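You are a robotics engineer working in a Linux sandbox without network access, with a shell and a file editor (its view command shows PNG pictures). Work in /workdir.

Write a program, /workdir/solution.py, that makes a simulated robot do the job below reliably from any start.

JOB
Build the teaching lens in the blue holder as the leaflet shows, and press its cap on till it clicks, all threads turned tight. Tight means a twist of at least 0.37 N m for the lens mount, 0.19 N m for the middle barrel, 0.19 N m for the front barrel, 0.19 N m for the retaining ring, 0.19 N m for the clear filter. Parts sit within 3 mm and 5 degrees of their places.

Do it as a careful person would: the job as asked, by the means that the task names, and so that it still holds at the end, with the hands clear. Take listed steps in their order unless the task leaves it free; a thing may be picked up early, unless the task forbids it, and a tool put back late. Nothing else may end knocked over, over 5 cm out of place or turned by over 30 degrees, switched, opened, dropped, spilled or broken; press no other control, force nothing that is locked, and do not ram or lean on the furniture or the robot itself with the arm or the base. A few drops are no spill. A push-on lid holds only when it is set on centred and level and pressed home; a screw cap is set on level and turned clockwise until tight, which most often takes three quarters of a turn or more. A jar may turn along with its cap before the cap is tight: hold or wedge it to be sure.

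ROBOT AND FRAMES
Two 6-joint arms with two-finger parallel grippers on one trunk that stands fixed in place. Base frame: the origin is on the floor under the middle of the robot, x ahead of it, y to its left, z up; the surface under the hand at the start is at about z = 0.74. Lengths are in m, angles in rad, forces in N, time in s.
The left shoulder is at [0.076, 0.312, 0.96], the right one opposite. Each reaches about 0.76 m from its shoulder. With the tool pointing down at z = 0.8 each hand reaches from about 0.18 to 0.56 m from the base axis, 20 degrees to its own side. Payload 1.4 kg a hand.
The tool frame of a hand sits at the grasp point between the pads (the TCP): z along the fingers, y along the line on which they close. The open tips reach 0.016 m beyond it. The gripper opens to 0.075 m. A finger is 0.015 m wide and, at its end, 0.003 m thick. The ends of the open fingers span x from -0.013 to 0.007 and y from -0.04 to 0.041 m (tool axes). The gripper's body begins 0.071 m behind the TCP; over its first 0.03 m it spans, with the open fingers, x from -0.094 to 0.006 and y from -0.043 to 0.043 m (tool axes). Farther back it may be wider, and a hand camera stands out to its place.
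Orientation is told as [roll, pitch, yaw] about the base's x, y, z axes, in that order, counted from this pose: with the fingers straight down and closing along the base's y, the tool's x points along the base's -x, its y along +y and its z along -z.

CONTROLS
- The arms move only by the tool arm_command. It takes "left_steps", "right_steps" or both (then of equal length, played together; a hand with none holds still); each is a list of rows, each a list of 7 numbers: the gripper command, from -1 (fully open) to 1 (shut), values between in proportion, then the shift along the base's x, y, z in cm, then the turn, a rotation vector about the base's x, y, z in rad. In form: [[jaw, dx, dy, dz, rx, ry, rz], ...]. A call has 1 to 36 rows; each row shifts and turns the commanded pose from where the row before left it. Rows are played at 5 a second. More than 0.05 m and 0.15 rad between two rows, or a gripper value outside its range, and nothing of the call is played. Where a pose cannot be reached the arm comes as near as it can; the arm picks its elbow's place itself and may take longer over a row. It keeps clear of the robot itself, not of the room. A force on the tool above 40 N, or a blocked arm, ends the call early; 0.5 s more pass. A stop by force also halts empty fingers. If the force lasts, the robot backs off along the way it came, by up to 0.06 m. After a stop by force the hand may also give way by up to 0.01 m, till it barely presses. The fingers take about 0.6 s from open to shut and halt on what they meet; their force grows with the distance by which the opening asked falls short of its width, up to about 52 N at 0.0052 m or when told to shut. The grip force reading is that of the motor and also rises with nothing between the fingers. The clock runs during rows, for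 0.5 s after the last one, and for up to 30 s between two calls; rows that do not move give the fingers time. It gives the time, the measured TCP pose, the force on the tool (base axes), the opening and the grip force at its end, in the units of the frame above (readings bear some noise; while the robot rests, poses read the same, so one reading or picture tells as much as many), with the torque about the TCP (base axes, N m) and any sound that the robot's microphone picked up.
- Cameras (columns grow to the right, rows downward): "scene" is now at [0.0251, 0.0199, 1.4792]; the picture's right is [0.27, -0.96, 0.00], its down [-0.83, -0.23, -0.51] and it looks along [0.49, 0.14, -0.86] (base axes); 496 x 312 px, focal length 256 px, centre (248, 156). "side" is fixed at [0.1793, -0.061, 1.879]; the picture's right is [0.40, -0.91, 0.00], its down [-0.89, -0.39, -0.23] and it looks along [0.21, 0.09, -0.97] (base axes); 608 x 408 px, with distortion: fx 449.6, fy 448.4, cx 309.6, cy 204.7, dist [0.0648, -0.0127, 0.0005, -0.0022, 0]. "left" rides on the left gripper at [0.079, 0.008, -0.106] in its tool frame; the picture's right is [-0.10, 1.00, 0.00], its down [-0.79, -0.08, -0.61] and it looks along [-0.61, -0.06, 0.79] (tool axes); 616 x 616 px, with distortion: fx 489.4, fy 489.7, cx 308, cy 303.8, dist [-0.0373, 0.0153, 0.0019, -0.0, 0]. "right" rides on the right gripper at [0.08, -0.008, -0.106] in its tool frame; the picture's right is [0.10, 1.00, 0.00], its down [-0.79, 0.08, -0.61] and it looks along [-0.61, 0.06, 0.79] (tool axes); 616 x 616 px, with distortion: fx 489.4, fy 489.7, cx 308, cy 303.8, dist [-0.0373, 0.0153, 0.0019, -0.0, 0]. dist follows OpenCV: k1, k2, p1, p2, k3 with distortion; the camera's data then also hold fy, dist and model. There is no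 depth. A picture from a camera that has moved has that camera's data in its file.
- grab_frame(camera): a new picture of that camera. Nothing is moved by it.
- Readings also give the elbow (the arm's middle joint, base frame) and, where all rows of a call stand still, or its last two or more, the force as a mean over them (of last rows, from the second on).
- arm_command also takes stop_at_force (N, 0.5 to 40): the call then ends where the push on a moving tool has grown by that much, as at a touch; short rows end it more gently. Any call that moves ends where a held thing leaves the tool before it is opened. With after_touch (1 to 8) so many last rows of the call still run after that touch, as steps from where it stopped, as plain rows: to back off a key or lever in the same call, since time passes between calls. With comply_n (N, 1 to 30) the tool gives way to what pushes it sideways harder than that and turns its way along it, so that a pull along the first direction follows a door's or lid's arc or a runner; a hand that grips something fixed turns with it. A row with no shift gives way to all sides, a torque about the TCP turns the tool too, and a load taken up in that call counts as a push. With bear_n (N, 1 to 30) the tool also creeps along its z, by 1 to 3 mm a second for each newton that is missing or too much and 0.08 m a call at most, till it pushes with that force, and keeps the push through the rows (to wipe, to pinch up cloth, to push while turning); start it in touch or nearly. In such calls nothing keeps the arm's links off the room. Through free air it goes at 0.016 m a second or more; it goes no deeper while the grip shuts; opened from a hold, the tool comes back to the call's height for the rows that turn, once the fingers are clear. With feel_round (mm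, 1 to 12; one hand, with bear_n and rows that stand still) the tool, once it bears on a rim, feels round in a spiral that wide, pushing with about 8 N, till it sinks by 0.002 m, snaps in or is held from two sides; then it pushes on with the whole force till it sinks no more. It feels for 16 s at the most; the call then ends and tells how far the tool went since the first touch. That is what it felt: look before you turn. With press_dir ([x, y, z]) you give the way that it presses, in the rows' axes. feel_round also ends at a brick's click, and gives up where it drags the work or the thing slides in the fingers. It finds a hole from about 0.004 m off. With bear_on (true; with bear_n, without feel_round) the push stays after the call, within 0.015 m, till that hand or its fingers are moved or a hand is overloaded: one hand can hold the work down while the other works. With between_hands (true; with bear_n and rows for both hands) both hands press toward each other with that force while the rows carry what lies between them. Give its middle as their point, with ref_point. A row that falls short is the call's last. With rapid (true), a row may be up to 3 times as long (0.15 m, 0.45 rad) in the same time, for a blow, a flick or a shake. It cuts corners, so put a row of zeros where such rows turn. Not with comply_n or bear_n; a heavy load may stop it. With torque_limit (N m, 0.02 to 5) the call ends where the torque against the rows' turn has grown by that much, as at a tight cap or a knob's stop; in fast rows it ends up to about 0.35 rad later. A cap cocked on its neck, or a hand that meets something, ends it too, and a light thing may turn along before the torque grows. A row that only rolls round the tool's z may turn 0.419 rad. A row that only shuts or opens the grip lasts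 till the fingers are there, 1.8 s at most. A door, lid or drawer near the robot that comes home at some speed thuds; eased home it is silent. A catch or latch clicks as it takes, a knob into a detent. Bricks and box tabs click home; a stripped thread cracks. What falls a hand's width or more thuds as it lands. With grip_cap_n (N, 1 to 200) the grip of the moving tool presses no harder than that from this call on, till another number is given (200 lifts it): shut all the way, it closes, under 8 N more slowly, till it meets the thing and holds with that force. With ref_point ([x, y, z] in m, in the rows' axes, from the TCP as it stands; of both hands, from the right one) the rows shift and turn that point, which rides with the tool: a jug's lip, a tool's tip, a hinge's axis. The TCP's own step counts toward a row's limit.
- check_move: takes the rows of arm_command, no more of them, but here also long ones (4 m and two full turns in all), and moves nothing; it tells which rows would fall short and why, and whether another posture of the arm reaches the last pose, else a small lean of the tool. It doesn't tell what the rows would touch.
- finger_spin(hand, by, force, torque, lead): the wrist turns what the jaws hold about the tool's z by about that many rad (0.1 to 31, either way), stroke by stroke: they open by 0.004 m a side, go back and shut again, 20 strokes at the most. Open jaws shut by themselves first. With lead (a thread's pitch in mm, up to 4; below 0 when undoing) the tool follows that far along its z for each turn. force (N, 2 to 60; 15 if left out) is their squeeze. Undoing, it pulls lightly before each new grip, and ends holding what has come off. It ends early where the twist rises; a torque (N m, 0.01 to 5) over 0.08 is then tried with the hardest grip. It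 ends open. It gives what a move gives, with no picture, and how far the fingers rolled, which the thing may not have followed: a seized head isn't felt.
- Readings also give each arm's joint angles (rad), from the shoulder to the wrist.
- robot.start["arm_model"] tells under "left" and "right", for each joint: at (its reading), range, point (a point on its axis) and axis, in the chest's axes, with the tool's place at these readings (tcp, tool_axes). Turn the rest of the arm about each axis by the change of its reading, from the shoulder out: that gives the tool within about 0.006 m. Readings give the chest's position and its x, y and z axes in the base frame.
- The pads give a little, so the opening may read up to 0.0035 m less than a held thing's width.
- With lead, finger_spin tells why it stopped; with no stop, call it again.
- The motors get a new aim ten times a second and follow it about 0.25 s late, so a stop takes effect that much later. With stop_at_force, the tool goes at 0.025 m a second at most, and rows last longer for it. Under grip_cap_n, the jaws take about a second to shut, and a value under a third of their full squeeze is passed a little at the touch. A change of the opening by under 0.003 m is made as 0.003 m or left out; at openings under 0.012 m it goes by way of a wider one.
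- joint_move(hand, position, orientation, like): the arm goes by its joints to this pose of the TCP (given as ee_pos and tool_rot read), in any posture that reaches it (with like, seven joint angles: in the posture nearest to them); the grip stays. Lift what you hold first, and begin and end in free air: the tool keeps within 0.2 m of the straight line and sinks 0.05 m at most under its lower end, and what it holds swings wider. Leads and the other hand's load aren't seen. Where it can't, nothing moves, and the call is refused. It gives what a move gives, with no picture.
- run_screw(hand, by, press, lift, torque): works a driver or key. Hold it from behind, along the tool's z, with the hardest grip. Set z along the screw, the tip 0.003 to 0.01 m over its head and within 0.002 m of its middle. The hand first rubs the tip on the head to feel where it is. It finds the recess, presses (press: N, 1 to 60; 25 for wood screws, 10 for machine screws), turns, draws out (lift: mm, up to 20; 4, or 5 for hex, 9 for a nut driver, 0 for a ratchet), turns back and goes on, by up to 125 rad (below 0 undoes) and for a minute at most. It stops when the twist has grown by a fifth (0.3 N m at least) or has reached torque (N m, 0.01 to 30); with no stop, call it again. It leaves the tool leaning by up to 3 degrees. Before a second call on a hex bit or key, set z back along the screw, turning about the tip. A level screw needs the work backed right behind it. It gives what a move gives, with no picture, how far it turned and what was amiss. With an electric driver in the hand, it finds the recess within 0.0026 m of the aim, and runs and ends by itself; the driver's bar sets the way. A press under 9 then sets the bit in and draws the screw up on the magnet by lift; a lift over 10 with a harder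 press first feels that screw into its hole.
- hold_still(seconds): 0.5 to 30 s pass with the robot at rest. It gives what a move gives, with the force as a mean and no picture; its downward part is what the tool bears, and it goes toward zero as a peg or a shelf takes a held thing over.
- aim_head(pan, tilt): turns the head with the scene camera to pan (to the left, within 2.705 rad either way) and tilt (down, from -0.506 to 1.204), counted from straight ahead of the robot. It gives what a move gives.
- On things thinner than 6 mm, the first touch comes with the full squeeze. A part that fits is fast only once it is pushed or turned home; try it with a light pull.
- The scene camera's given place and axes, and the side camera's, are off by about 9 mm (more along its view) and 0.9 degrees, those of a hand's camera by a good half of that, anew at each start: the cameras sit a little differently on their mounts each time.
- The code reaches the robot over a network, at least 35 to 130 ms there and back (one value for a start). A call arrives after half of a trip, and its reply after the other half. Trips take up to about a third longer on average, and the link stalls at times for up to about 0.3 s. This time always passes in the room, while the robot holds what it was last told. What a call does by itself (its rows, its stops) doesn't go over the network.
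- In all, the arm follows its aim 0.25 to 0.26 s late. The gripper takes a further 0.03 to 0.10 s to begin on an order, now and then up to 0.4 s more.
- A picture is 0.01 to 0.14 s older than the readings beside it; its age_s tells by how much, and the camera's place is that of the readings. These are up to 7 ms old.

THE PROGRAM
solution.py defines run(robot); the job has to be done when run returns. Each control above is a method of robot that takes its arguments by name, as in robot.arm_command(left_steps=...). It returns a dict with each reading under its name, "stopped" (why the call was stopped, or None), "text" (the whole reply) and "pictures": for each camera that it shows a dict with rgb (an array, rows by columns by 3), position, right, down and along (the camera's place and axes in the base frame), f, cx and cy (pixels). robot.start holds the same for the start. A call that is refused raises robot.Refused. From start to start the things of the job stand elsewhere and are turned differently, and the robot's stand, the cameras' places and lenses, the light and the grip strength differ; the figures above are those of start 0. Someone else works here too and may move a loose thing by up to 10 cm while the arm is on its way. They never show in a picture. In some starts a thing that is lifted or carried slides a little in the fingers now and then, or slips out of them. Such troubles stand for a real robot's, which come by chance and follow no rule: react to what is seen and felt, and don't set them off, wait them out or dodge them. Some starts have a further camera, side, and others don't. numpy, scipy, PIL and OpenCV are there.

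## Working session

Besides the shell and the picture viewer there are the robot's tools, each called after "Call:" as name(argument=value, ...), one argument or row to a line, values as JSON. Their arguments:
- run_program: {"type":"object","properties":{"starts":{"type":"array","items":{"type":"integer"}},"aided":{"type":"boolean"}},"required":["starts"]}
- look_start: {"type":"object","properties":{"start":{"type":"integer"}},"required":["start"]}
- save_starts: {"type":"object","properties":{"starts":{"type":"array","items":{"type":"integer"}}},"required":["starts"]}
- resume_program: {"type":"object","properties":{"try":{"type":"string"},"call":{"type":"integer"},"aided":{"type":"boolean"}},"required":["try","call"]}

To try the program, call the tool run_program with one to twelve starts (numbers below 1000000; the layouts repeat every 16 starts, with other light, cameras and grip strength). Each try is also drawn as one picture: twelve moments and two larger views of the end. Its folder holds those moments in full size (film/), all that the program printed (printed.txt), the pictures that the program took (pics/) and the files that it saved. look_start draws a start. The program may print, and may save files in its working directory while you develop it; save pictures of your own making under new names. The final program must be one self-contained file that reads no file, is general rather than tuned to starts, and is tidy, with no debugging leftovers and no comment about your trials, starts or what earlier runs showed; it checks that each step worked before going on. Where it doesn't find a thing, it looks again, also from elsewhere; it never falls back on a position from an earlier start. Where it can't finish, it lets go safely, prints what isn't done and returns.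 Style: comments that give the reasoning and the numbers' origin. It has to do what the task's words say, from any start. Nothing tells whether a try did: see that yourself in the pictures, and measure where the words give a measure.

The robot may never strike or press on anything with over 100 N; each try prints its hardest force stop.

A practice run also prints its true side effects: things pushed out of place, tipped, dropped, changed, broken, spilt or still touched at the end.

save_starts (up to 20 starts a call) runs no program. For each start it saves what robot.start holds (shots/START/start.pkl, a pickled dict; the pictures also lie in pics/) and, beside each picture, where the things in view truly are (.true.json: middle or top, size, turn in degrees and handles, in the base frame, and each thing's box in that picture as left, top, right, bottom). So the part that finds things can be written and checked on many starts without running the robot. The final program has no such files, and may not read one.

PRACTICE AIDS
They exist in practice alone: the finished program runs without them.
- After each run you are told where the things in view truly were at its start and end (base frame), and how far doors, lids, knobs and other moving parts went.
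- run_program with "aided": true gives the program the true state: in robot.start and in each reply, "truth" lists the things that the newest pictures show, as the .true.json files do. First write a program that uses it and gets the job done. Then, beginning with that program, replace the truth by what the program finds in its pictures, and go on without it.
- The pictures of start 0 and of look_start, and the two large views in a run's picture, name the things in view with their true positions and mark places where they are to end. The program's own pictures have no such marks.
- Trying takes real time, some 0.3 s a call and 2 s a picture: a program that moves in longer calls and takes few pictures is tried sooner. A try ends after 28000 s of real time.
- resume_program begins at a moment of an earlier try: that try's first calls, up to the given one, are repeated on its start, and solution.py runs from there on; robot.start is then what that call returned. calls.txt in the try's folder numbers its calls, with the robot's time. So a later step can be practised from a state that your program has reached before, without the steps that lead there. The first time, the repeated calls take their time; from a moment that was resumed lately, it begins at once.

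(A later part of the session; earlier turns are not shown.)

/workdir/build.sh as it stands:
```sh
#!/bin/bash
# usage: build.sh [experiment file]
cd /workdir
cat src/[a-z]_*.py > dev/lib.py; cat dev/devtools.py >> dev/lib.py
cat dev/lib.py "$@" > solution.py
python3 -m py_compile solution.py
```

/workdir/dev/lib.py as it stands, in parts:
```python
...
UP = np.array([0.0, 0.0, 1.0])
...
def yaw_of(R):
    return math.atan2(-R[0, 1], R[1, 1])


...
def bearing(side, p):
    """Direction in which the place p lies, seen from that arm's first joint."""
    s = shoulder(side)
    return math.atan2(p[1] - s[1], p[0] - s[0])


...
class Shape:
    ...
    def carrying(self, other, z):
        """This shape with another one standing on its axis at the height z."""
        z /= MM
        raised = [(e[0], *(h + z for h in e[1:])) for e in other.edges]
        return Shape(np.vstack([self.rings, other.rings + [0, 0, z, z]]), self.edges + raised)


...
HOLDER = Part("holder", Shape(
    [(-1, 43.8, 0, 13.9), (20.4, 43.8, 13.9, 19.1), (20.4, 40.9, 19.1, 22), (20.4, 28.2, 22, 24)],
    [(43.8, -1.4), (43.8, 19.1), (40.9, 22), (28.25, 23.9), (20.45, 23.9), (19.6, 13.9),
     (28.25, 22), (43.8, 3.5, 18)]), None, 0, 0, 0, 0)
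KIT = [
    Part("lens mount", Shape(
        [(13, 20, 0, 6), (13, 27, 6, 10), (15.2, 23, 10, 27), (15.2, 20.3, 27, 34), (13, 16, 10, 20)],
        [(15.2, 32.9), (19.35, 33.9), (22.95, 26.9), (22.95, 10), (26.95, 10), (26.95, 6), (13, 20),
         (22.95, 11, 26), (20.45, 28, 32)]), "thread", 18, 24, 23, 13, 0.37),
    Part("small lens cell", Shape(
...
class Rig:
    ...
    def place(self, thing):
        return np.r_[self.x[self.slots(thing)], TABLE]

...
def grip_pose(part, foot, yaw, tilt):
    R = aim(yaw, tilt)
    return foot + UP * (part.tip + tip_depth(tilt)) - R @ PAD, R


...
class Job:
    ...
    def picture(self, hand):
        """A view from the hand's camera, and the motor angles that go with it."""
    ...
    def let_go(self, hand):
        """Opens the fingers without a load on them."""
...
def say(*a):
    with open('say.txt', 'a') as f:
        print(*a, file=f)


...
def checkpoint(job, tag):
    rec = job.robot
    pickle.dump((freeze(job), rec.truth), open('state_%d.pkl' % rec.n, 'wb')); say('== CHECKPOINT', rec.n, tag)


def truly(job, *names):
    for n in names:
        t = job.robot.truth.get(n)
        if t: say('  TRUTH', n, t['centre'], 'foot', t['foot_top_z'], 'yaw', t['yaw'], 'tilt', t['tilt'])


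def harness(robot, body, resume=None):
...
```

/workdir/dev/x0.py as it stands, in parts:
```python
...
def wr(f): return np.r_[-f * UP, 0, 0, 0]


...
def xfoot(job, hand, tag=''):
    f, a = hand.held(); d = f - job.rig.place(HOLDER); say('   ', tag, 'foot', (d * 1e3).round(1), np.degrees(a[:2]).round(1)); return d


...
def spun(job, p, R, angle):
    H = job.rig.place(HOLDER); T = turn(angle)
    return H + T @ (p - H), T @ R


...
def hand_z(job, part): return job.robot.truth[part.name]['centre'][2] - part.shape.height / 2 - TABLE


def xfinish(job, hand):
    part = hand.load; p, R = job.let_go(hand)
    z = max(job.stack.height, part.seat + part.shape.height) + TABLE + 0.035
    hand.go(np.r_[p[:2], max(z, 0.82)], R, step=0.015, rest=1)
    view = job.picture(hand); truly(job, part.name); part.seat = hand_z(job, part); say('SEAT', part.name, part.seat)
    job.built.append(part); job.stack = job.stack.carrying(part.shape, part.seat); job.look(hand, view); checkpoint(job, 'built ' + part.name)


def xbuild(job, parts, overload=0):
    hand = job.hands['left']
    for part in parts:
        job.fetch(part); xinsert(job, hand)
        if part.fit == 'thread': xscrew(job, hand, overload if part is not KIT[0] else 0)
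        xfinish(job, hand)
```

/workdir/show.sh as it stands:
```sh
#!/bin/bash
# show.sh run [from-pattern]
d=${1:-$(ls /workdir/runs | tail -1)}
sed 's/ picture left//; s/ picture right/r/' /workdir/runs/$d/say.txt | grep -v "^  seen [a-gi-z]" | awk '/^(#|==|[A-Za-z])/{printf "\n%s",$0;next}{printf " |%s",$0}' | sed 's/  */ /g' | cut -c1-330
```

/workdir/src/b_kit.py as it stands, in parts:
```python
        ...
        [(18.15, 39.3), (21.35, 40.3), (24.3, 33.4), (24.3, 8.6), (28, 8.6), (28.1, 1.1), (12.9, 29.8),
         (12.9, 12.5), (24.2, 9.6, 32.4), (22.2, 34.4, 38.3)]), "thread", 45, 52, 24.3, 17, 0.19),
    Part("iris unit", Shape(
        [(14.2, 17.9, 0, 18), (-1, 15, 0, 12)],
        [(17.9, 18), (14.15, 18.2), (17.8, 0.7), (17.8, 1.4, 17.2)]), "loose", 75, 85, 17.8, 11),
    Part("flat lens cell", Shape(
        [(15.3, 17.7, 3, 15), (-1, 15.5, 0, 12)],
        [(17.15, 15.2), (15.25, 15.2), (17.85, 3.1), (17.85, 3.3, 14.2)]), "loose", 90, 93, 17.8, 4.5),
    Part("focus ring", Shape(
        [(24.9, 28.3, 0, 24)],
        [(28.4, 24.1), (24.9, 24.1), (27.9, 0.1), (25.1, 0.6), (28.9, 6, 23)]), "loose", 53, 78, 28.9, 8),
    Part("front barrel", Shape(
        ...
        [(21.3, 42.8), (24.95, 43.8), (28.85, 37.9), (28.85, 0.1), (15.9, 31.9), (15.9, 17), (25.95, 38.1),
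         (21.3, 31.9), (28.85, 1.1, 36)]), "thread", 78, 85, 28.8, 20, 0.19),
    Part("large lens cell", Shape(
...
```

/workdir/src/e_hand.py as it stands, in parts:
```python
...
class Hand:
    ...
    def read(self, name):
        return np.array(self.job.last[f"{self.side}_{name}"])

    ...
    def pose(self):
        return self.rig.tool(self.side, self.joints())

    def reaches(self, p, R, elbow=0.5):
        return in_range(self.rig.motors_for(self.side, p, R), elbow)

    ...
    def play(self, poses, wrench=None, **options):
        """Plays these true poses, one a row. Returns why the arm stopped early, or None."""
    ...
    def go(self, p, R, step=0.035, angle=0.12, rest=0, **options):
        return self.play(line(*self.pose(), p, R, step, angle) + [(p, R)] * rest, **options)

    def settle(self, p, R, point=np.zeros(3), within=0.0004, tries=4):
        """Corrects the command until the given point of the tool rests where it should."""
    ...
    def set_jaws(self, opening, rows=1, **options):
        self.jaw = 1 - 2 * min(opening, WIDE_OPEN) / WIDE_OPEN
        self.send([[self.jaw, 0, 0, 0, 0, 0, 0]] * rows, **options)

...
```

```bash
cd /workdir; ls runs/013_start14 runs/013_start14/film; tail -5 runs/013_start14/calls.txt; ./show.sh 013_start14 | tail -42 | cut -c1-200
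```

```text
runs/013_start14:
calls.txt
film
film.png
log.pkl
pics
printed.txt
say.txt
solution.py
state_115.pkl
state_127.pkl
state_131.pkl
state_147.pkl
state_159.pkl
state_25.pkl
state_299.pkl
state_42.pkl
state_49.pkl
state_68.pkl
state_84.pkl
state_93.pkl
state_97.pkl

runs/013_start14/film:
00_0s.png
01_17s.png
02_35s.png
03_58s.png
04_82s.png
05_101s.png
06_128s.png
07_151s.png
08_193s.png
09_238s.png
10_280s.png
11_344s.png
295 340.7 s arm_command
296 341.7 s arm_command
297 342.7 s arm_command
298 344.0 s arm_command
299 344.1 s grab_frame
#260 t=299 l rows 3 p [0.5154 0.1419 0.818 ] yaw -0.52 F [1.2, -0.4, 0.5] T [-0.02, 0.17, 0.06] op 0.0479 55.2 | turn 5.92 foot [-0.3 -0.8 47.7] [-0.1 -0.1]
#261 t=300 l rows 3 p [0.5158 0.1425 0.8178] yaw -0.60 F [1.3, -0.6, -0.1] T [0.08, 0.39, 0.05] op 0.0479 55.6 | turn 6.00 foot [-0.3 -0.2 47.8] [-0.3 -0.1]
#262 t=301 l rows 3 p [0.5159 0.1426 0.8176] yaw -0.68 F [1.3, 1.3, 0.1] T [-0.05, 0.06, 0.03] op 0.0479 54.9 | turn 6.08 foot [-0.1 -0.5 48.1] [-0.3 -0.1]
#263 t=302 l rows 3 p [0.5161 0.142 0.8185] yaw -0.77 F [1.8, -0.1, -0.3] T [-0.08, 0.01, 0.04] op 0.0479 55.0 | turn 6.16 foot [-0.3 -0.8 47.8] [-0.1 -0.2]
#264 t=304 l rows 3 p [0.5163 0.1422 0.8174] yaw -0.85 F [-1.6, -0.5, -1.0] T [-0.01, -0.09, 0.1] op 0.0479 55.4 | turn 6.24 foot [-0.3 -1.3 47.5] [-0.2 -0.1]
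#265 t=305 l rows 3 p [0.517 0.1423 0.8185] yaw -0.93 F [-0.8, 0.6, 0.2] T [-0.1, 0.01, 0.01] op 0.0479 54.8 | turn 6.32 foot [-0.2 -0.7 47.5] [-0.2 -0.2]
#266 t=306 l rows 3 p [0.5171 0.1431 0.8184] yaw -1.01 F [-0.1, -0.7, 0.0] T [-0.06, 0.09, 0.05] op 0.0479 55.0 | turn 6.40 foot [-0.2 -0.7 47.6] [-0.3 -0.1]
#267 | load middle barrel score 0.65 moved [ 1.9 -0. -0.5] [ 0.2 0.2 -0.1] | seen holder score 0.62 share 0.54 miss [ 0.2 0.1 -0.3] [-0.3 -0. -0.1] | TRUTH middle barrel [0.52, 0.14, 0.808] foot [0.78
#268 t=307 l rows 2 p [0.5176 0.1433 0.8189] yaw -1.01 F [0.0, 0.1, 0.3] T [-0.05, -0.16, 0.0] op 0.0479 54.8 
#269 t=308 l rows 1 p [0.5181 0.1431 0.8196] yaw -1.01 F [-0.8, 0.12, 0.02] T [0.0, -0.05, 0.01] op 0.0617 0.1 
#270 t=311 l rows 11 p [0.5174 0.1414 0.8234] yaw 0.27 F [-1.4, 1.1, -0.3] T [0.0, 0.0, -0.04] op 0.0617 0.2 
#271 t=312 l rows 2 p [0.516 0.1387 0.8215] yaw 0.27 F [-1.6, 1.0, 0.3] T [-0.01, -0.03, 0.01] op 0.0617 0.1 
#272 t=313 l rows 1 p [0.5162 0.1386 0.8209] yaw 0.27 F [1.04, -0.24, 0.55] T [-0.08, 0.14, 0.03] op 0.0481 54.8 
#273 t=314 l rows 3 p [0.5159 0.1394 0.8204] yaw 0.20 F [0.3, -0.6, 1.6] T [-0.02, 0.13, 0.03] op 0.0481 54.4 | turn 6.48 foot [ 0.1 0.2 47.8] [-0. 0.]
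#274 t=316 l rows 3 p [0.516 0.1391 0.8213] yaw 0.12 F [1.4, 0.6, 0.8] T [-0.15, 0.04, 0.11] op 0.0481 54.6 | turn 6.56 foot [ 0.1 0.3 48.1] [ 0. -0.1]
#275 t=317 l rows 3 p [0.5164 0.1405 0.8211] yaw 0.04 F [4.6, -1.7, 0.9] T [0.0, 0.17, 0.1] op 0.0481 54.7 | turn 6.64 foot [ 0.6 0.8 48.2] [0.1 0.1]
#276 t=318 l rows 3 p [0.5162 0.1395 0.8205] yaw -0.04 F [0.6, 0.1, 2.8] T [-0.13, 0.04, 0.07] op 0.0481 54.8 | turn 6.72 foot [ 0.1 -0.1 47.8] [ 0.1 -0.1]
#277 t=319 l rows 3 p [0.5163 0.1405 0.8208] yaw -0.12 F [1.1, 0.0, 1.8] T [-0.02, 0.04, 0.07] op 0.0481 54.9 | turn 6.80 foot [ 0.5 0.3 48.1] [ 0.1 -0. ]
#278 t=320 l rows 3 p [0.5164 0.1401 0.8211] yaw -0.20 F [-0.6, 0.4, 1.1] T [0.04, 0.0, 0.01] op 0.0481 54.3 | turn 6.88 foot [ 0.4 -0. 48. ] [0.1 0. ]
#279 t=322 l rows 3 p [0.5166 0.1403 0.8212] yaw -0.28 F [0.3, 0.3, 0.5] T [-0.07, -0.09, 0.02] op 0.0481 54.5 | turn 6.96 foot [ 0.3 -0. 48. ] [ 0.2 -0.1]
#280 t=323 l rows 3 p [0.5162 0.1398 0.8214] yaw -0.36 F [1.3, -1.0, 1.1] T [-0.02, 0.15, 0.03] op 0.0481 55.1 | turn 7.04 foot [ 0.1 -0.7 47.9] [-0.1 -0.1]
#281 t=324 l rows 3 p [0.5163 0.1404 0.8211] yaw -0.45 F [2.9, -1.4, 0.8] T [0.04, 0.07, 0.02] op 0.0481 55.1 | turn 7.12 foot [ 0. -1. 48.2] [ 0.1 -0.1]
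#282 t=325 l rows 3 p [0.5166 0.1411 0.8209] yaw -0.52 F [-1.7, 0.4, -0.2] T [-0.09, -0.17, 0.1] op 0.0481 55.1 | turn 7.20 foot [-0.1 -1. 47.7] [ 0.1 -0.3]
#283 t=326 l rows 3 p [0.5173 0.1421 0.8215] yaw -0.61 F [0.0, -1.0, -0.3] T [0.1, 0.06, 0.07] op 0.0481 55.2 | turn 7.28 foot [ 0.6 0.2 47.9] [-0.1 -0.1]
#284 t=328 l rows 3 p [0.5169 0.1416 0.8208] yaw -0.68 F [-0.9, 0.6, -0.2] T [0.02, 0.01, 0.03] op 0.0481 55.2 | turn 7.36 foot [ 0.5 -0.2 47.7] [-0.1 -0.1]
#285 t=329 l rows 3 p [0.5174 0.1416 0.8212] yaw -0.76 F [-1.2, 0.6, -0.5] T [-0.05, -0.13, 0.03] op 0.0481 55.3 | turn 7.44 foot [ 0.4 -0.6 47.7] [ 0.2 -0.3]
#286 t=330 l rows 3 p [0.5174 0.1415 0.8215] yaw -0.84 F [0.4, 0.5, 2.6] T [-0.01, 0.11, 0.07] op 0.0481 54.7 | turn 7.52 foot [ 0.6 -0.4 47.7] [-0.1 -0.3]
#287 t=331 l rows 3 p [0.5173 0.1422 0.8205] yaw -0.92 F [0.1, -1.3, 0.0] T [0.06, 0.11, 0.11] op 0.0481 54.5 | turn 7.60 foot [ 0.4 -0.7 47.7] [-0.1 -0.2]
#288 t=332 l rows 3 p [0.5179 0.1422 0.8214] yaw -1.01 F [0.6, -0.4, -0.2] T [0.02, -0.05, 0.08] op 0.0481 54.7 | turn 7.68 foot [ 0.5 -0.1 48.2] [-0.1 -0.3]
#289 | load middle barrel score 0.65 moved [ 2.1 -0.6 -0.3] [ 0.1 -0.1 -0. ] | seen holder score 0.65 share 0.53 miss [ 0.3 0. -0.4] [-0.3 -0. -0.1] | TRUTH middle barrel [0.52, 0.14, 0.808] foot [0.7
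#290 t=334 l rows 2 p [0.5177 0.1419 0.8206] yaw -1.01 F [-1.8, 0.3, -0.9] T [0.08, -0.35, 0.04] op 0.0481 55.1 
#291 t=334 l rows 1 p [0.5182 0.1418 0.822 ] yaw -1.01 F [-2.34, 0.31, -0.71] T [0.02, -0.03, 0.0] op 0.0619 0.0 
#292 t=337 l rows 11 p [0.5166 0.1397 0.8224] yaw 0.26 F [-2.5, 1.3, -0.2] T [-0.01, -0.01, -0.03] op 0.0619 0.1 
#293 t=338 l rows 2 p [0.516 0.14 0.8212] yaw 0.26 F [1.0, -0.1, -0.8] T [0.01, 0.01, -0.01] op 0.0619 0.0 
#294 t=339 l rows 2 p [0.5156 0.139 0.8212] yaw 0.26 F [0.2, 0.0, -1.0] T [0.01, -0.03, -0.05] op 0.0619 0.1 
#295 t=341 l rows 1 p [0.5156 0.1388 0.8207] yaw 0.27 F [1.77, -0.58, 0.45] T [0.12, 0.19, 0.02] op 0.0483 55.1 
#296 t=342 l rows 2 p [0.5165 0.1396 0.8212] yaw 0.27 F [-0.1, -1.1, 1.1] T [0.15, 0.17, 0.05] op 0.0483 54.4 
#297 t=343 l rows 1 p [0.5166 0.14 0.8212] yaw 0.27 F [-1.03, 0.38, -0.24] T [0.01, -0.01, -0.03] op 0.0613 0.1 
#298 t=344 l rows 4 p [0.5174 0.1395 0.8561] yaw 0.27 F [1.3, -0.2, -0.5] T [0.0, -0.05, -0.04] op 0.0613 0.2 
#299 | TRUTH middle barrel [0.52, 0.14, 0.808] foot [0.788, 0.828] yaw -7.0 tilt 0
SEAT middle barrel 0.04800000000000004 | seen holder score 0.62 share 0.85 miss [0.7 0.4 0.4] [-0.5 0. 0. ]
== CHECKPOINT 299 built middle barrel
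```

View /workdir/runs/013_start14/pics/337_left.png

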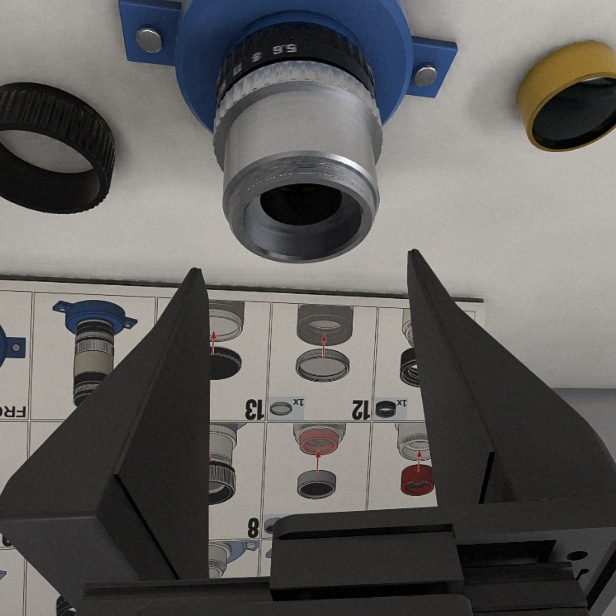

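```bash
cd /workdir; cat > dev/x4.py <<'EOF'


def regrip(job, hand, part, z, yaw, tilt):
    H = job.rig.place(HOLDER)
    p, R = grip_pose(part, H + UP * z, yaw, tilt)
    hand.settle(p, R, within=0.0008, tries=2)
    hand.set_jaws(0); p, R = hand.pose(); hand.load, hand.grasp = part, (R.T @ (H + UP * z - p), R[2])


def xspin(job, hand, part, tilt, strokes, swing=1.0, overload=0, limit=0.3, press=1):
    H = job.rig.place(HOLDER); b = bearing('left', H); total = 0
    for stroke in range(strokes):
        p, R = hand.pose(); y0 = yaw_of(R); hand.bias[2:] = 0
        a = y0 - (b - swing); n = math.ceil(a / 0.1)
        why = hand.play([spun(job, p, R, -a * k / n) for k in range(1, n + 1)], wrench=wr(press), torque_limit=limit)
        total += y0 - yaw_of(hand.pose()[1]); xfoot(job, hand, 'turn %.2f' % total)
        job.picture(hand); truly(job, part.name)
        if why or hand.read('ft_torque')[2] > 0.25:
            checkpoint(job, 'stopped')
            p, R = hand.pose()
            for k in range(1, 12 + overload):
                hand.play([spun(job, p, R, -0.02 * k)] * 3, wrench=wr(press))
                if k > 3 and not overload and hand.read('ft_torque')[2] > 0.5: break
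                if k % 4 == 0: job.picture(hand); truly(job, part.name)
            job.picture(hand); truly(job, part.name)
            return
        p, R = job.let_go(hand); z = hand_z(job, part)
        p, R = grip_pose(part, H + UP * z, yaw_of(R), tilt)
        a = b + swing - yaw_of(R); n = math.ceil(a / 0.14)
        hand.play([spun(job, p, R, a * k / n) for k in range(1, n + 1)])
        regrip(job, hand, part, z, b + swing, tilt)


def body(job):
    hand = job.hands['left']; part = KIT[3]; H = job.rig.place(HOLDER); b = bearing('left', H)
    job.built.pop(); job.stack = HOLDER.shape
    for p in job.built: job.stack = job.stack.carrying(p.shape, p.seat)
    hand.go(*grip_pose(part, H + UP * 0.048, b + 0.6, 0.42), step=0.012, rest=1)
    regrip(job, hand, part, 0.048, b + 0.6, 0.42)
    p, R = hand.pose()
    hand.play([(p, R)] * 4, wrench=wr(-6)); xfoot(job, hand, 'pull'); job.picture(hand); truly(job, part.name)
    hand.play([(p, R)] * 4, wrench=wr(8)); xfoot(job, hand, 'push'); job.picture(hand); truly(job, part.name)
    hand.play([(p, R)] * 2)
    xspin(job, hand, part, 0.42, 14, overload=10)


def run(robot):
    harness(robot, body, ('013_start14', 299))
EOF
./build.sh dev/x0.py dev/x4.py
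```

```text
(no output)
```

Call:
resume_program(
  try="013_start14",
  call=299,
  aided=true,
)

```text
start 14: the program ran to its end; ended at 451 s after 78 calls; force stops 0; side effects: tl middle is still touched; picture: runs/014_start14/film.png
truly, at the start (base frame, m): small lens cell middle [0.424, 0.2, 0.752], turned 112.0 degrees; aperture ring middle [0.415, 0.34, 0.749], turned -3.0 degrees; iris unit middle [0.363, 0.527, 0.749], turned 15.0 degrees; flat lens cell middle [0.479, -0.199, 0.747], turned 12.0 degrees; focus ring middle [0.578, 0.036, 0.752], turned 171.0 degrees; large lens cell middle [0.519, 0.261, 0.75], turned 164.0 degrees; lens mount middle [0.349, 0.241, 0.757], turned 1.0 degrees; middle barrel middle [0.357, -0.194, 0.76], turned -3.0 degrees; front barrel middle [0.424, -0.085, 0.762], turned -38.0 degrees; retaining ring middle [0.568, -0.128, 0.751], turned -76.0 degrees; clear filter middle [0.396, 0.114, 0.745], turned -73.0 degrees; front cap middle [0.593, 0.158, 0.746], turned -164.0 degrees
truly, at the end (base frame, m): small lens cell middle [0.52, 0.14, 0.79], turned 109.0 degrees; aperture ring middle [0.52, 0.14, 0.777], turned -29.0 degrees; iris unit middle [0.363, 0.527, 0.749], turned 15.0 degrees; flat lens cell middle [0.479, -0.199, 0.747], turned 12.0 degrees; focus ring middle [0.578, 0.036, 0.752], turned 171.0 degrees; large lens cell middle [0.519, 0.261, 0.75], turned 164.0 degrees; lens mount middle [0.52, 0.14, 0.775], turned -34.0 degrees; middle barrel middle [0.52, 0.14, 0.806], turned 71.0 degrees; front barrel middle [0.424, -0.085, 0.762], turned -38.0 degrees; retaining ring middle [0.568, -0.128, 0.751], turned -76.0 degrees; clear filter middle [0.396, 0.114, 0.745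], turned -73.0 degrees; front cap middle [0.593, 0.158, 0.746], turned -164.0 degrees; leaflet middle [0.805, 0.112, 0.873], turned -90.0 degrees
```

```bash
cd /workdir; ./show.sh | cut -c1-280
```

```text
#300 t=346 l rows 4 p [0.5174 0.1395 0.8244] yaw 0.27 F [-0.2, 0.4, 0.9] T [0.03, 0.0, 0.02] op 0.0613 0.1 
#301 t=346 l rows 2 p [0.5166 0.1391 0.8217] yaw 0.26 F [0.1, -0.4, 0.5] T [0.0, 0.0, 0.0] op 0.0613 0.0 
#302 t=347 l rows 2 p [0.5155 0.14 0.8199] yaw 0.27 F [0.7, 0.5, -0.4] T [0.01, 0.02, 0.01] op 0.0613 0.1 
#303 t=349 l rows 1 p [0.5163 0.1394 0.8194] yaw 0.26 F [1.28, -0.54, 0.88] T [0.28, 0.29, 0.04] op 0.0483 54.7 
#304 t=350 l rows 4 p [0.5172 0.1399 0.8204] yaw 0.27 F [0.58, -0.73, -4.12] T [0.11, 0.12, 0.0] op 0.0483 55.3 | pull foot [ 1. 0.9 49. ] [-0.2 -0. ]
#305 | TRUTH middle barrel [0.52, 0.14, 0.808] foot [0.788, 0.828] yaw -7.0 tilt 0
#306 t=352 l rows 5 p [0.5155 0.1392 0.8186] yaw 0.26 F [-0.77, 0.23, 6.75] T [0.08, -0.08, 0.04] op 0.0483 55.4 | push foot [-0.8 0.2 46.8] [0.4 0.1]
#307 | TRUTH middle barrel [0.52, 0.14, 0.808] foot [0.788, 0.828] yaw -7.0 tilt 0
#308 t=353 l rows 2 p [0.5154 0.1382 0.8196] yaw 0.26 F [-1.7, -0.2, 0.9] T [-0.06, -0.07, 0.02] op 0.0483 55.0 
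#309 t=357 l rows 16 p [0.5183 0.1432 0.819 ] yaw -1.33 F [-1.4, -0.1, -0.2] T [-0.14, -0.11, 0.02] op 0.0483 54.9 {'torque_limit': 0.3} | turn 1.59 foot [-0.4 -1. 47.8] [-0.3 0.2]
#310 | TRUTH middle barrel [0.52, 0.14, 0.808] foot [0.788, 0.828] yaw -98.0 tilt 0
#311 t=358 l rows 2 p [0.5186 0.1433 0.8193] yaw -1.33 F [-2.4, -0.7, -0.2] T [-0.03, -0.36, 0.06] op 0.0483 54.5 
#312 t=359 l rows 1 p [0.5187 0.1431 0.8205] yaw -1.33 F [-1.86, 0.63, -0.24] T [0.0, -0.05, 0.02] op 0.0613 0.0 
#313 t=362 l rows 15 p [0.517 0.1386 0.8241] yaw 0.67 F [-2.2, 1.4, -0.3] T [0.01, 0.0, -0.02] op 0.0613 0.0 
#314 t=363 l rows 2 p [0.5165 0.1383 0.822 ] yaw 0.66 F [-1.2, 0.7, -0.3] T [0.01, -0.04, -0.02] op 0.0613 0.0 
#315 t=364 l rows 2 p [0.5166 0.1383 0.822 ] yaw 0.67 F [-0.8, 0.6, 1.0] T [-0.01, 0.01, -0.02] op 0.0613 0.0 
#316 t=366 l rows 1 p [0.5169 0.1377 0.8219] yaw 0.67 F [-1.5, 0.88, 0.6] T [-0.13, -0.19, -0.08] op 0.0483 55.1 
#317 t=371 l rows 21 p [0.5184 0.1429 0.8211] yaw -1.34 F [-5.8, 0.5, -0.8] T [0.07, -0.62, 0.04] op 0.0483 54.8 {'torque_limit': 0.3} | turn 3.60 foot [-0.4 -0.1 47.3] [ 0.3 -0.7]
#318 | TRUTH middle barrel [0.52, 0.14, 0.807] foot [0.787, 0.828] yaw 147.0 tilt 0
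#319 t=372 l rows 2 p [0.5191 0.1431 0.8221] yaw -1.34 F [-3.4, 0.1, -0.9] T [-0.06, -0.43, 0.03] op 0.0483 54.6 
#320 t=373 l rows 1 p [0.5194 0.1429 0.8228] yaw -1.34 F [-2.75, 0.31, -0.68] T [0.0, -0.03, -0.03] op 0.0611 0.1 
#321 t=376 l rows 15 p [0.5179 0.1376 0.8219] yaw 0.66 F [-3.1, 2.1, -0.1] T [-0.03, -0.03, -0.04] op 0.0611 0.1 
#322 t=378 l rows 2 p [0.5164 0.1382 0.8194] yaw 0.66 F [1.6, -0.8, 0.4] T [-0.01, 0.03, 0.01] op 0.0611 0.1 
#323 t=378 l rows 2 p [0.516 0.1379 0.8207] yaw 0.67 F [-1.3, 1.1, 0.7] T [-0.02, 0.02, -0.02] op 0.0611 0.1 
#324 t=380 l rows 1 p [0.5169 0.1384 0.8207] yaw 0.67 F [0.6, 0.11, 0.84] T [-0.01, 0.13, 0.02] op 0.0481 54.9 
#325 t=385 l rows 21 p [0.519 0.1434 0.8205] yaw -1.34 F [0.9, 1.1, 0.9] T [0.15, -0.37, 0.04] op 0.0481 54.3 {'torque_limit': 0.3} | turn 5.61 foot [-0.2 -0.4 47.2] [-0.1 -0.4]
#326 | TRUTH middle barrel [0.52, 0.14, 0.807] foot [0.787, 0.827] yaw 31.0 tilt 0
#327 t=386 l rows 2 p [0.5189 0.1425 0.8208] yaw -1.34 F [-3.8, 0.3, -1.5] T [0.03, -0.66, 0.04] op 0.0481 54.5 
#328 t=387 l rows 1 p [0.5191 0.1437 0.8208] yaw -1.34 F [-0.57, -0.03, -0.44] T [0.04, -0.02, -0.05] op 0.0611 0.0 
#329 t=390 l rows 15 p [0.5186 0.1405 0.8228] yaw 0.67 F [2.4, -1.1, 0.4] T [0.03, 0.01, -0.03] op 0.0611 0.2 
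#330 t=392 l rows 2 p [0.5172 0.1361 0.8212] yaw 0.67 F [0.2, -0.3, 0.4] T [-0.03, 0.03, 0.0] op 0.0611 0.1 
#331 t=392 l rows 2 p [0.5161 0.1374 0.8196] yaw 0.67 F [-1.1, 0.6, 0.7] T [-0.04, -0.04, 0.02] op 0.0611 0.1 
#332 t=394 l rows 1 p [0.5164 0.1382 0.8198] yaw 0.67 F [2.25, -1.22, 0.68] T [0.21, 0.22, 0.05] op 0.0481 54.8 
#333 t=399 l rows 21 p [0.5186 0.1432 0.8195] yaw -1.34 F [-4.0, 0.2, 0.2] T [-0.06, -0.36, 0.1] op 0.0481 55.1 {'torque_limit': 0.3} | turn 7.61 foot [-0.3 -0.6 46.3] [-0.2 -0.3]
#334 | TRUTH middle barrel [0.52, 0.14, 0.807] foot [0.787, 0.827] yaw -85.0 tilt 0
#335 t=400 l rows 2 p [0.5188 0.1434 0.8193] yaw -1.35 F [-2.0, 0.6, -0.5] T [-0.03, -0.5, 0.03] op 0.0481 54.3 
#336 t=401 l rows 1 p [0.5199 0.1429 0.8211] yaw -1.34 F [-2.0, 0.47, -0.29] T [-0.01, 0.01, 0.0] op 0.0619 0.1 
#337 t=404 l rows 15 p [0.5183 0.1385 0.8229] yaw 0.67 F [-1.5, 0.9, 0.1] T [0.01, 0.0, -0.02] op 0.0619 0.0 
#338 t=405 l rows 2 p [0.5176 0.1377 0.8217] yaw 0.67 F [-0.4, 0.4, 0.5] T [-0.02, 0.0, -0.02] op 0.0619 0.0 
#339 t=406 l rows 2 p [0.5168 0.1382 0.82 ] yaw 0.66 F [-0.5, -0.1, 0.6] T [-0.03, 0.0, -0.05] op 0.0619 0.0 
#340 t=407 l rows 1 p [0.517 0.1379 0.8194] yaw 0.67 F [0.0, 0.36, 0.28] T [-0.11, -0.04, 0.01] op 0.0479 54.9 
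#341 t=412 l rows 21 p [0.5185 0.1434 0.8186] yaw -1.33 F [-4.4, 0.6, -0.6] T [-0.03, -0.44, 0.08] op 0.0479 55.0 {'torque_limit': 0.3} | turn 9.62 foot [ 0.2 -0.6 46.2] [ 0. -0.2]
#342 | TRUTH middle barrel [0.52, 0.14, 0.806] foot [0.786, 0.827] yaw 160.0 tilt 0
#343 t=413 l rows 2 p [0.5189 0.1428 0.8191] yaw -1.35 F [-4.7, 0.6, 0.5] T [-0.14, -0.85, 0.03] op 0.0479 54.7 
#344 t=414 l rows 1 p [0.5215 0.1431 0.8211] yaw -1.34 F [-2.22, 0.21, -0.33] T [0.02, 0.0, -0.01] op 0.0617 0.1 
#345 t=418 l rows 15 p [0.5177 0.1396 0.8214] yaw 0.67 F [-2.1, 0.9, 0.1] T [-0.03, -0.01, 0.0] op 0.0617 0.0 
#346 t=419 l rows 2 p [0.5179 0.1377 0.8216] yaw 0.67 F [0.0, -1.2, 0.5] T [0.0, 0.01, 0.0] op 0.0617 0.0 
#347 t=420 l rows 2 p [0.5181 0.1376 0.8204] yaw 0.67 F [4.0, -0.6, 0.2] T [0.03, 0.05, -0.04] op 0.0617 0.1 
#348 t=421 l rows 1 p [0.5169 0.1385 0.8189] yaw 0.67 F [0.24, 0.13, 0.83] T [-0.01, 0.24, -0.04] op 0.0481 55.2 
#349 t=425 l rows 21 p [0.5172 0.1419 0.8181] yaw -0.70 F [-0.3, -0.7, 1.1] T [-0.07, -0.01, -0.14] op 0.0481 54.7 {'torque_limit': 0.3} stopped in row 16 (left hand): the torque grew by the amount asked; the commanded pose is now the measured one {'stopped in row 16 (left hand)'
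#350 | TRUTH middle barrel [0.52, 0.14, 0.806] foot [0.786, 0.826] yaw 80.0 tilt 0
== CHECKPOINT 350 stopped
#351 t=427 l rows 3 p [0.5166 0.1419 0.8178] yaw -0.71 F [-0.16, -0.21, 0.85] T [0.04, 0.09, 0.14] op 0.0481 55.3 
#352 t=428 l rows 3 p [0.5171 0.1422 0.8185] yaw -0.71 F [-1.89, -0.07, 0.11] T [0.11, -0.17, 0.26] op 0.0481 55.2 
#353 t=429 l rows 3 p [0.5173 0.1419 0.8186] yaw -0.73 F [-0.56, -0.98, 1.31] T [0.06, 0.0, 0.26] op 0.0481 55.2 
#354 t=430 l rows 3 p [0.517 0.1423 0.8176] yaw -0.75 F [-1.02, -1.17, 0.9] T [0.25, -0.19, 0.28] op 0.0479 54.9 
#355 | TRUTH middle barrel [0.52, 0.14, 0.806] foot [0.786, 0.826] yaw 78.0 tilt 0
#356 t=431 l rows 3 p [0.5172 0.1421 0.8185] yaw -0.76 F [0.47, -0.75, 1.31] T [0.08, 0.04, 0.28] op 0.0479 54.7 
#357 t=433 l rows 3 p [0.5169 0.1426 0.8175] yaw -0.78 F [-1.5, -0.39, 0.57] T [0.14, 0.04, 0.33] op 0.0479 54.8 
#358 t=434 l rows 3 p [0.5175 0.1421 0.8181] yaw -0.80 F [-1.43, -0.83, 0.51] T [0.14, 0.04, 0.32] op 0.0479 54.9 
#359 t=435 l rows 3 p [0.5174 0.1427 0.8183] yaw -0.82 F [-0.73, -0.81, 0.35] T [0.2, -0.05, 0.36] op 0.0479 54.8 
#360 | TRUTH middle barrel [0.52, 0.14, 0.806] foot [0.786, 0.826] yaw 74.0 tilt 0
#361 t=436 l rows 3 p [0.5172 0.1423 0.8183] yaw -0.84 F [0.66, -1.16, 1.38] T [0.12, 0.05, 0.35] op 0.0479 54.5 
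#362 t=438 l rows 3 p [0.5175 0.142 0.8186] yaw -0.86 F [-0.78, -0.54, 0.13] T [0.04, 0.1, 0.3] op 0.0479 54.4 
#363 t=439 l rows 3 p [0.5175 0.143 0.8181] yaw -0.88 F [0.47, -1.81, 0.19] T [0.24, -0.14, 0.44] op 0.0479 54.3 
#364 t=440 l rows 3 p [0.5171 0.1429 0.8175] yaw -0.88 F [-1.94, -1.24, 0.05] T [0.16, -0.25, 0.53] op 0.0479 54.4 
#365 | TRUTH middle barrel [0.52, 0.14, 0.806] foot [0.786, 0.826] yaw 71.0 tilt 0
#366 t=441 l rows 3 p [0.518 0.1421 0.8184] yaw -0.90 F [-2.07, -1.06, 0.02] T [0.12, -0.12, 0.6] op 0.0479 53.9 
#367 t=442 l rows 3 p [0.5178 0.1427 0.8181] yaw -0.90 F [-2.03, -2.09, 0.35] T [0.34, -0.31, 0.81] op 0.0479 54.0 
#368 t=444 l rows 3 p [0.518 0.1425 0.8179] yaw -0.91 F [-3.16, -2.45, -0.03] T [0.38, -0.36, 0.98] op 0.0479 54.0 
#369 t=445 l rows 3 p [0.5175 0.142 0.8177] yaw -0.91 F [-1.83, -2.86, 0.34] T [0.31, -0.2, 1.08] op 0.0479 54.2 
#370 | TRUTH middle barrel [0.52, 0.14, 0.806] foot [0.786, 0.826] yaw 71.0 tilt 0
#371 t=446 l rows 3 p [0.5181 0.1422 0.8176] yaw -0.94 F [-0.8, -3.51, 0.85] T [0.41, -0.45, 1.13] op 0.0479 53.6 
#372 t=447 l rows 3 p [0.5182 0.1415 0.8179] yaw -0.95 F [-4.17, -3.34, 0.21] T [0.42, -0.55, 1.31] op 0.0479 53.9 
#373 t=448 l rows 3 p [0.5187 0.142 0.8177] yaw -0.95 F [-3.5, -3.81, 0.05] T [0.51, -0.49, 1.42] op 0.0479 54.6 
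#374 t=450 l rows 3 p [0.5189 0.1419 0.8178] yaw -0.96 F [-0.56, -3.4, 1.58] T [0.34, -0.18, 1.4] op 0.0479 54.1 
#375 | TRUTH middle barrel [0.52, 0.14, 0.806] foot [0.786, 0.826] yaw 71.0 tilt 0
#376 t=451 l rows 3 p [0.5186 0.1428 0.8179] yaw -1.00 F [-1.11, -3.1, 0.66] T [0.35, -0.11, 1.28] op 0.0481 55.0 
#377 | TRUTH middle barrel [0.52, 0.14, 0.806] foot [0.786, 0.826] yaw 71.0 tilt 0
```

```bash
cd /workdir; sed -i 's/"thread", 45, 52, 24.3, 17, 0.19/"thread", 46, 52, 24.3, 17, 0.19/; s/"loose", 75, 85, 17.8, 11/"loose", 76, 86, 17.8, 11/; s/"loose", 90, 93, 17.8, 4.5/"loose", 91, 94, 17.8, 4.5/; s/"loose", 53, 78, 28.9, 8/"loose", 54.5, 79, 28.9, 8/; s/"thread", 78, 85, 28.8, 20, 0.19/"thread", 79.5, 86, 28.8, 20, 0.19/' src/b_kit.py
cat > dev/x5.py <<'EOF'


def regrip(job, hand, part, z, yaw, tilt):
    H = job.rig.place(HOLDER)
    p, R = grip_pose(part, H + UP * z, yaw, tilt)
    hand.settle(p, R, within=0.0008, tries=2)
    hand.set_jaws(0); p, R = hand.pose(); hand.load, hand.grasp = part, (R.T @ (H + UP * z - p), R[2])


def xtighten(job, hand, part, overload=0):
    p, R = hand.pose()
    for k in range(1, 30):
        hand.play([spun(job, p, R, -0.03 * k)] * 3, wrench=wr(1))
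        if hand.read('ft_torque')[2] > 0.6:
            if not overload: break
            overload -= 1
        if k % 3 == 0: job.picture(hand); truly(job, part.name)
    job.picture(hand); truly(job, part.name)


def xscrew(job, hand, overload=0):
    part = hand.load; tilt = math.acos(-hand.pose()[1][2, 2])
    H = job.rig.place(HOLDER); b = bearing('left', H); total = 0
    z = hand_z(job, part)
    lo = min(s for s in np.arange(0, -1.21, -0.1) if all(hand.reaches(*grip_pose(part, H + UP * (z + 0.003), b + t, tilt), 0.6) for t in np.linspace(0, s, 5)))
    hi = max(s for s in np.arange(0, 1.21, 0.1) if all(hand.reaches(*grip_pose(part, H + UP * (z + 0.003), b + t, tilt), 0.6) for t in np.linspace(0, s, 5)))
    say('swing', lo, hi, 'tilt', tilt)
    for stroke in range(20):
        p, R = hand.pose(); y0 = yaw_of(R); hand.bias[2:] = 0
        a = y0 - (b + lo); n = math.ceil(a / 0.1)
        why = hand.play([spun(job, p, R, -a * k / n) for k in range(1, n + 1)], wrench=wr(3 if stroke == 0 else 1), torque_limit=0.4)
        total += y0 - yaw_of(hand.pose()[1]); xfoot(job, hand, 'turn %.2f' % total)
        job.picture(hand); truly(job, part.name)
        if why or hand.read('ft_torque')[2] > 0.25:
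            checkpoint(job, 'stopped'); xtighten(job, hand, part, overload)
            return
        p, R = job.let_go(hand); z = hand_z(job, part)
        p, R = grip_pose(part, H + UP * z, yaw_of(R), tilt)
        a = b + hi - yaw_of(R); n = math.ceil(a / 0.14)
        hand.play([spun(job, p, R, a * k / n) for k in range(1, n + 1)])
        regrip(job, hand, part, z, b + hi, tilt)


def body(job):
    hand = job.hands['left']
    xtighten(job, hand, KIT[3]); xfinish(job, hand)
    xbuild(job, KIT[4:8], 4)


def run(robot):
    harness(robot, body, ('014_start14', 350))
EOF
./build.sh dev/x0.py dev/x5.py
```

```text
(no output)
```

Call:
resume_program(
  try="014_start14",
  call=350,
  aided=true,
)

```text
start 14: the program ran to its end; ended at 740 s after 237 calls; force stops 0; side effects: none; picture: runs/015_start14/film.png
truly, at the start (base frame, m): small lens cell middle [0.424, 0.2, 0.752], turned 112.0 degrees; aperture ring middle [0.415, 0.34, 0.749], turned -3.0 degrees; iris unit middle [0.363, 0.527, 0.749], turned 15.0 degrees; flat lens cell middle [0.479, -0.199, 0.747], turned 12.0 degrees; focus ring middle [0.578, 0.036, 0.752], turned 171.0 degrees; large lens cell middle [0.519, 0.261, 0.75], turned 164.0 degrees; lens mount middle [0.349, 0.241, 0.757], turned 1.0 degrees; middle barrel middle [0.357, -0.194, 0.76], turned -3.0 degrees; front barrel middle [0.424, -0.085, 0.762], turned -38.0 degrees; retaining ring middle [0.568, -0.128, 0.751], turned -76.0 degrees; clear filter middle [0.396, 0.114, 0.745], turned -73.0 degrees; front cap middle [0.593, 0.158, 0.746], turned -164.0 degrees
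truly, at the end (base frame, m): aperture ring middle [0.52, 0.14, 0.777], turned -29.0 degrees; iris unit middle [0.52, 0.14, 0.825], turned -38.0 degrees; flat lens cell middle [0.52, 0.141, 0.839], turned 80.0 degrees; focus ring middle [0.596, 0.114, 0.758], turned -22.0 degrees; large lens cell middle [0.519, 0.261, 0.75], turned 164.0 degrees; middle barrel middle [0.52, 0.14, 0.806], turned 71.0 degrees; front barrel middle [0.52, 0.14, 0.842], turned 24.0 degrees; retaining ring middle [0.568, -0.128, 0.751], turned -76.0 degrees; clear filter middle [0.396, 0.114, 0.745], turned -73.0 degrees; front cap middle [0.597, 0.169, 0.746], turned -166.0 degrees; leaflet middle [0.805, 0.112, 0.873], turned -90.0 degrees
```

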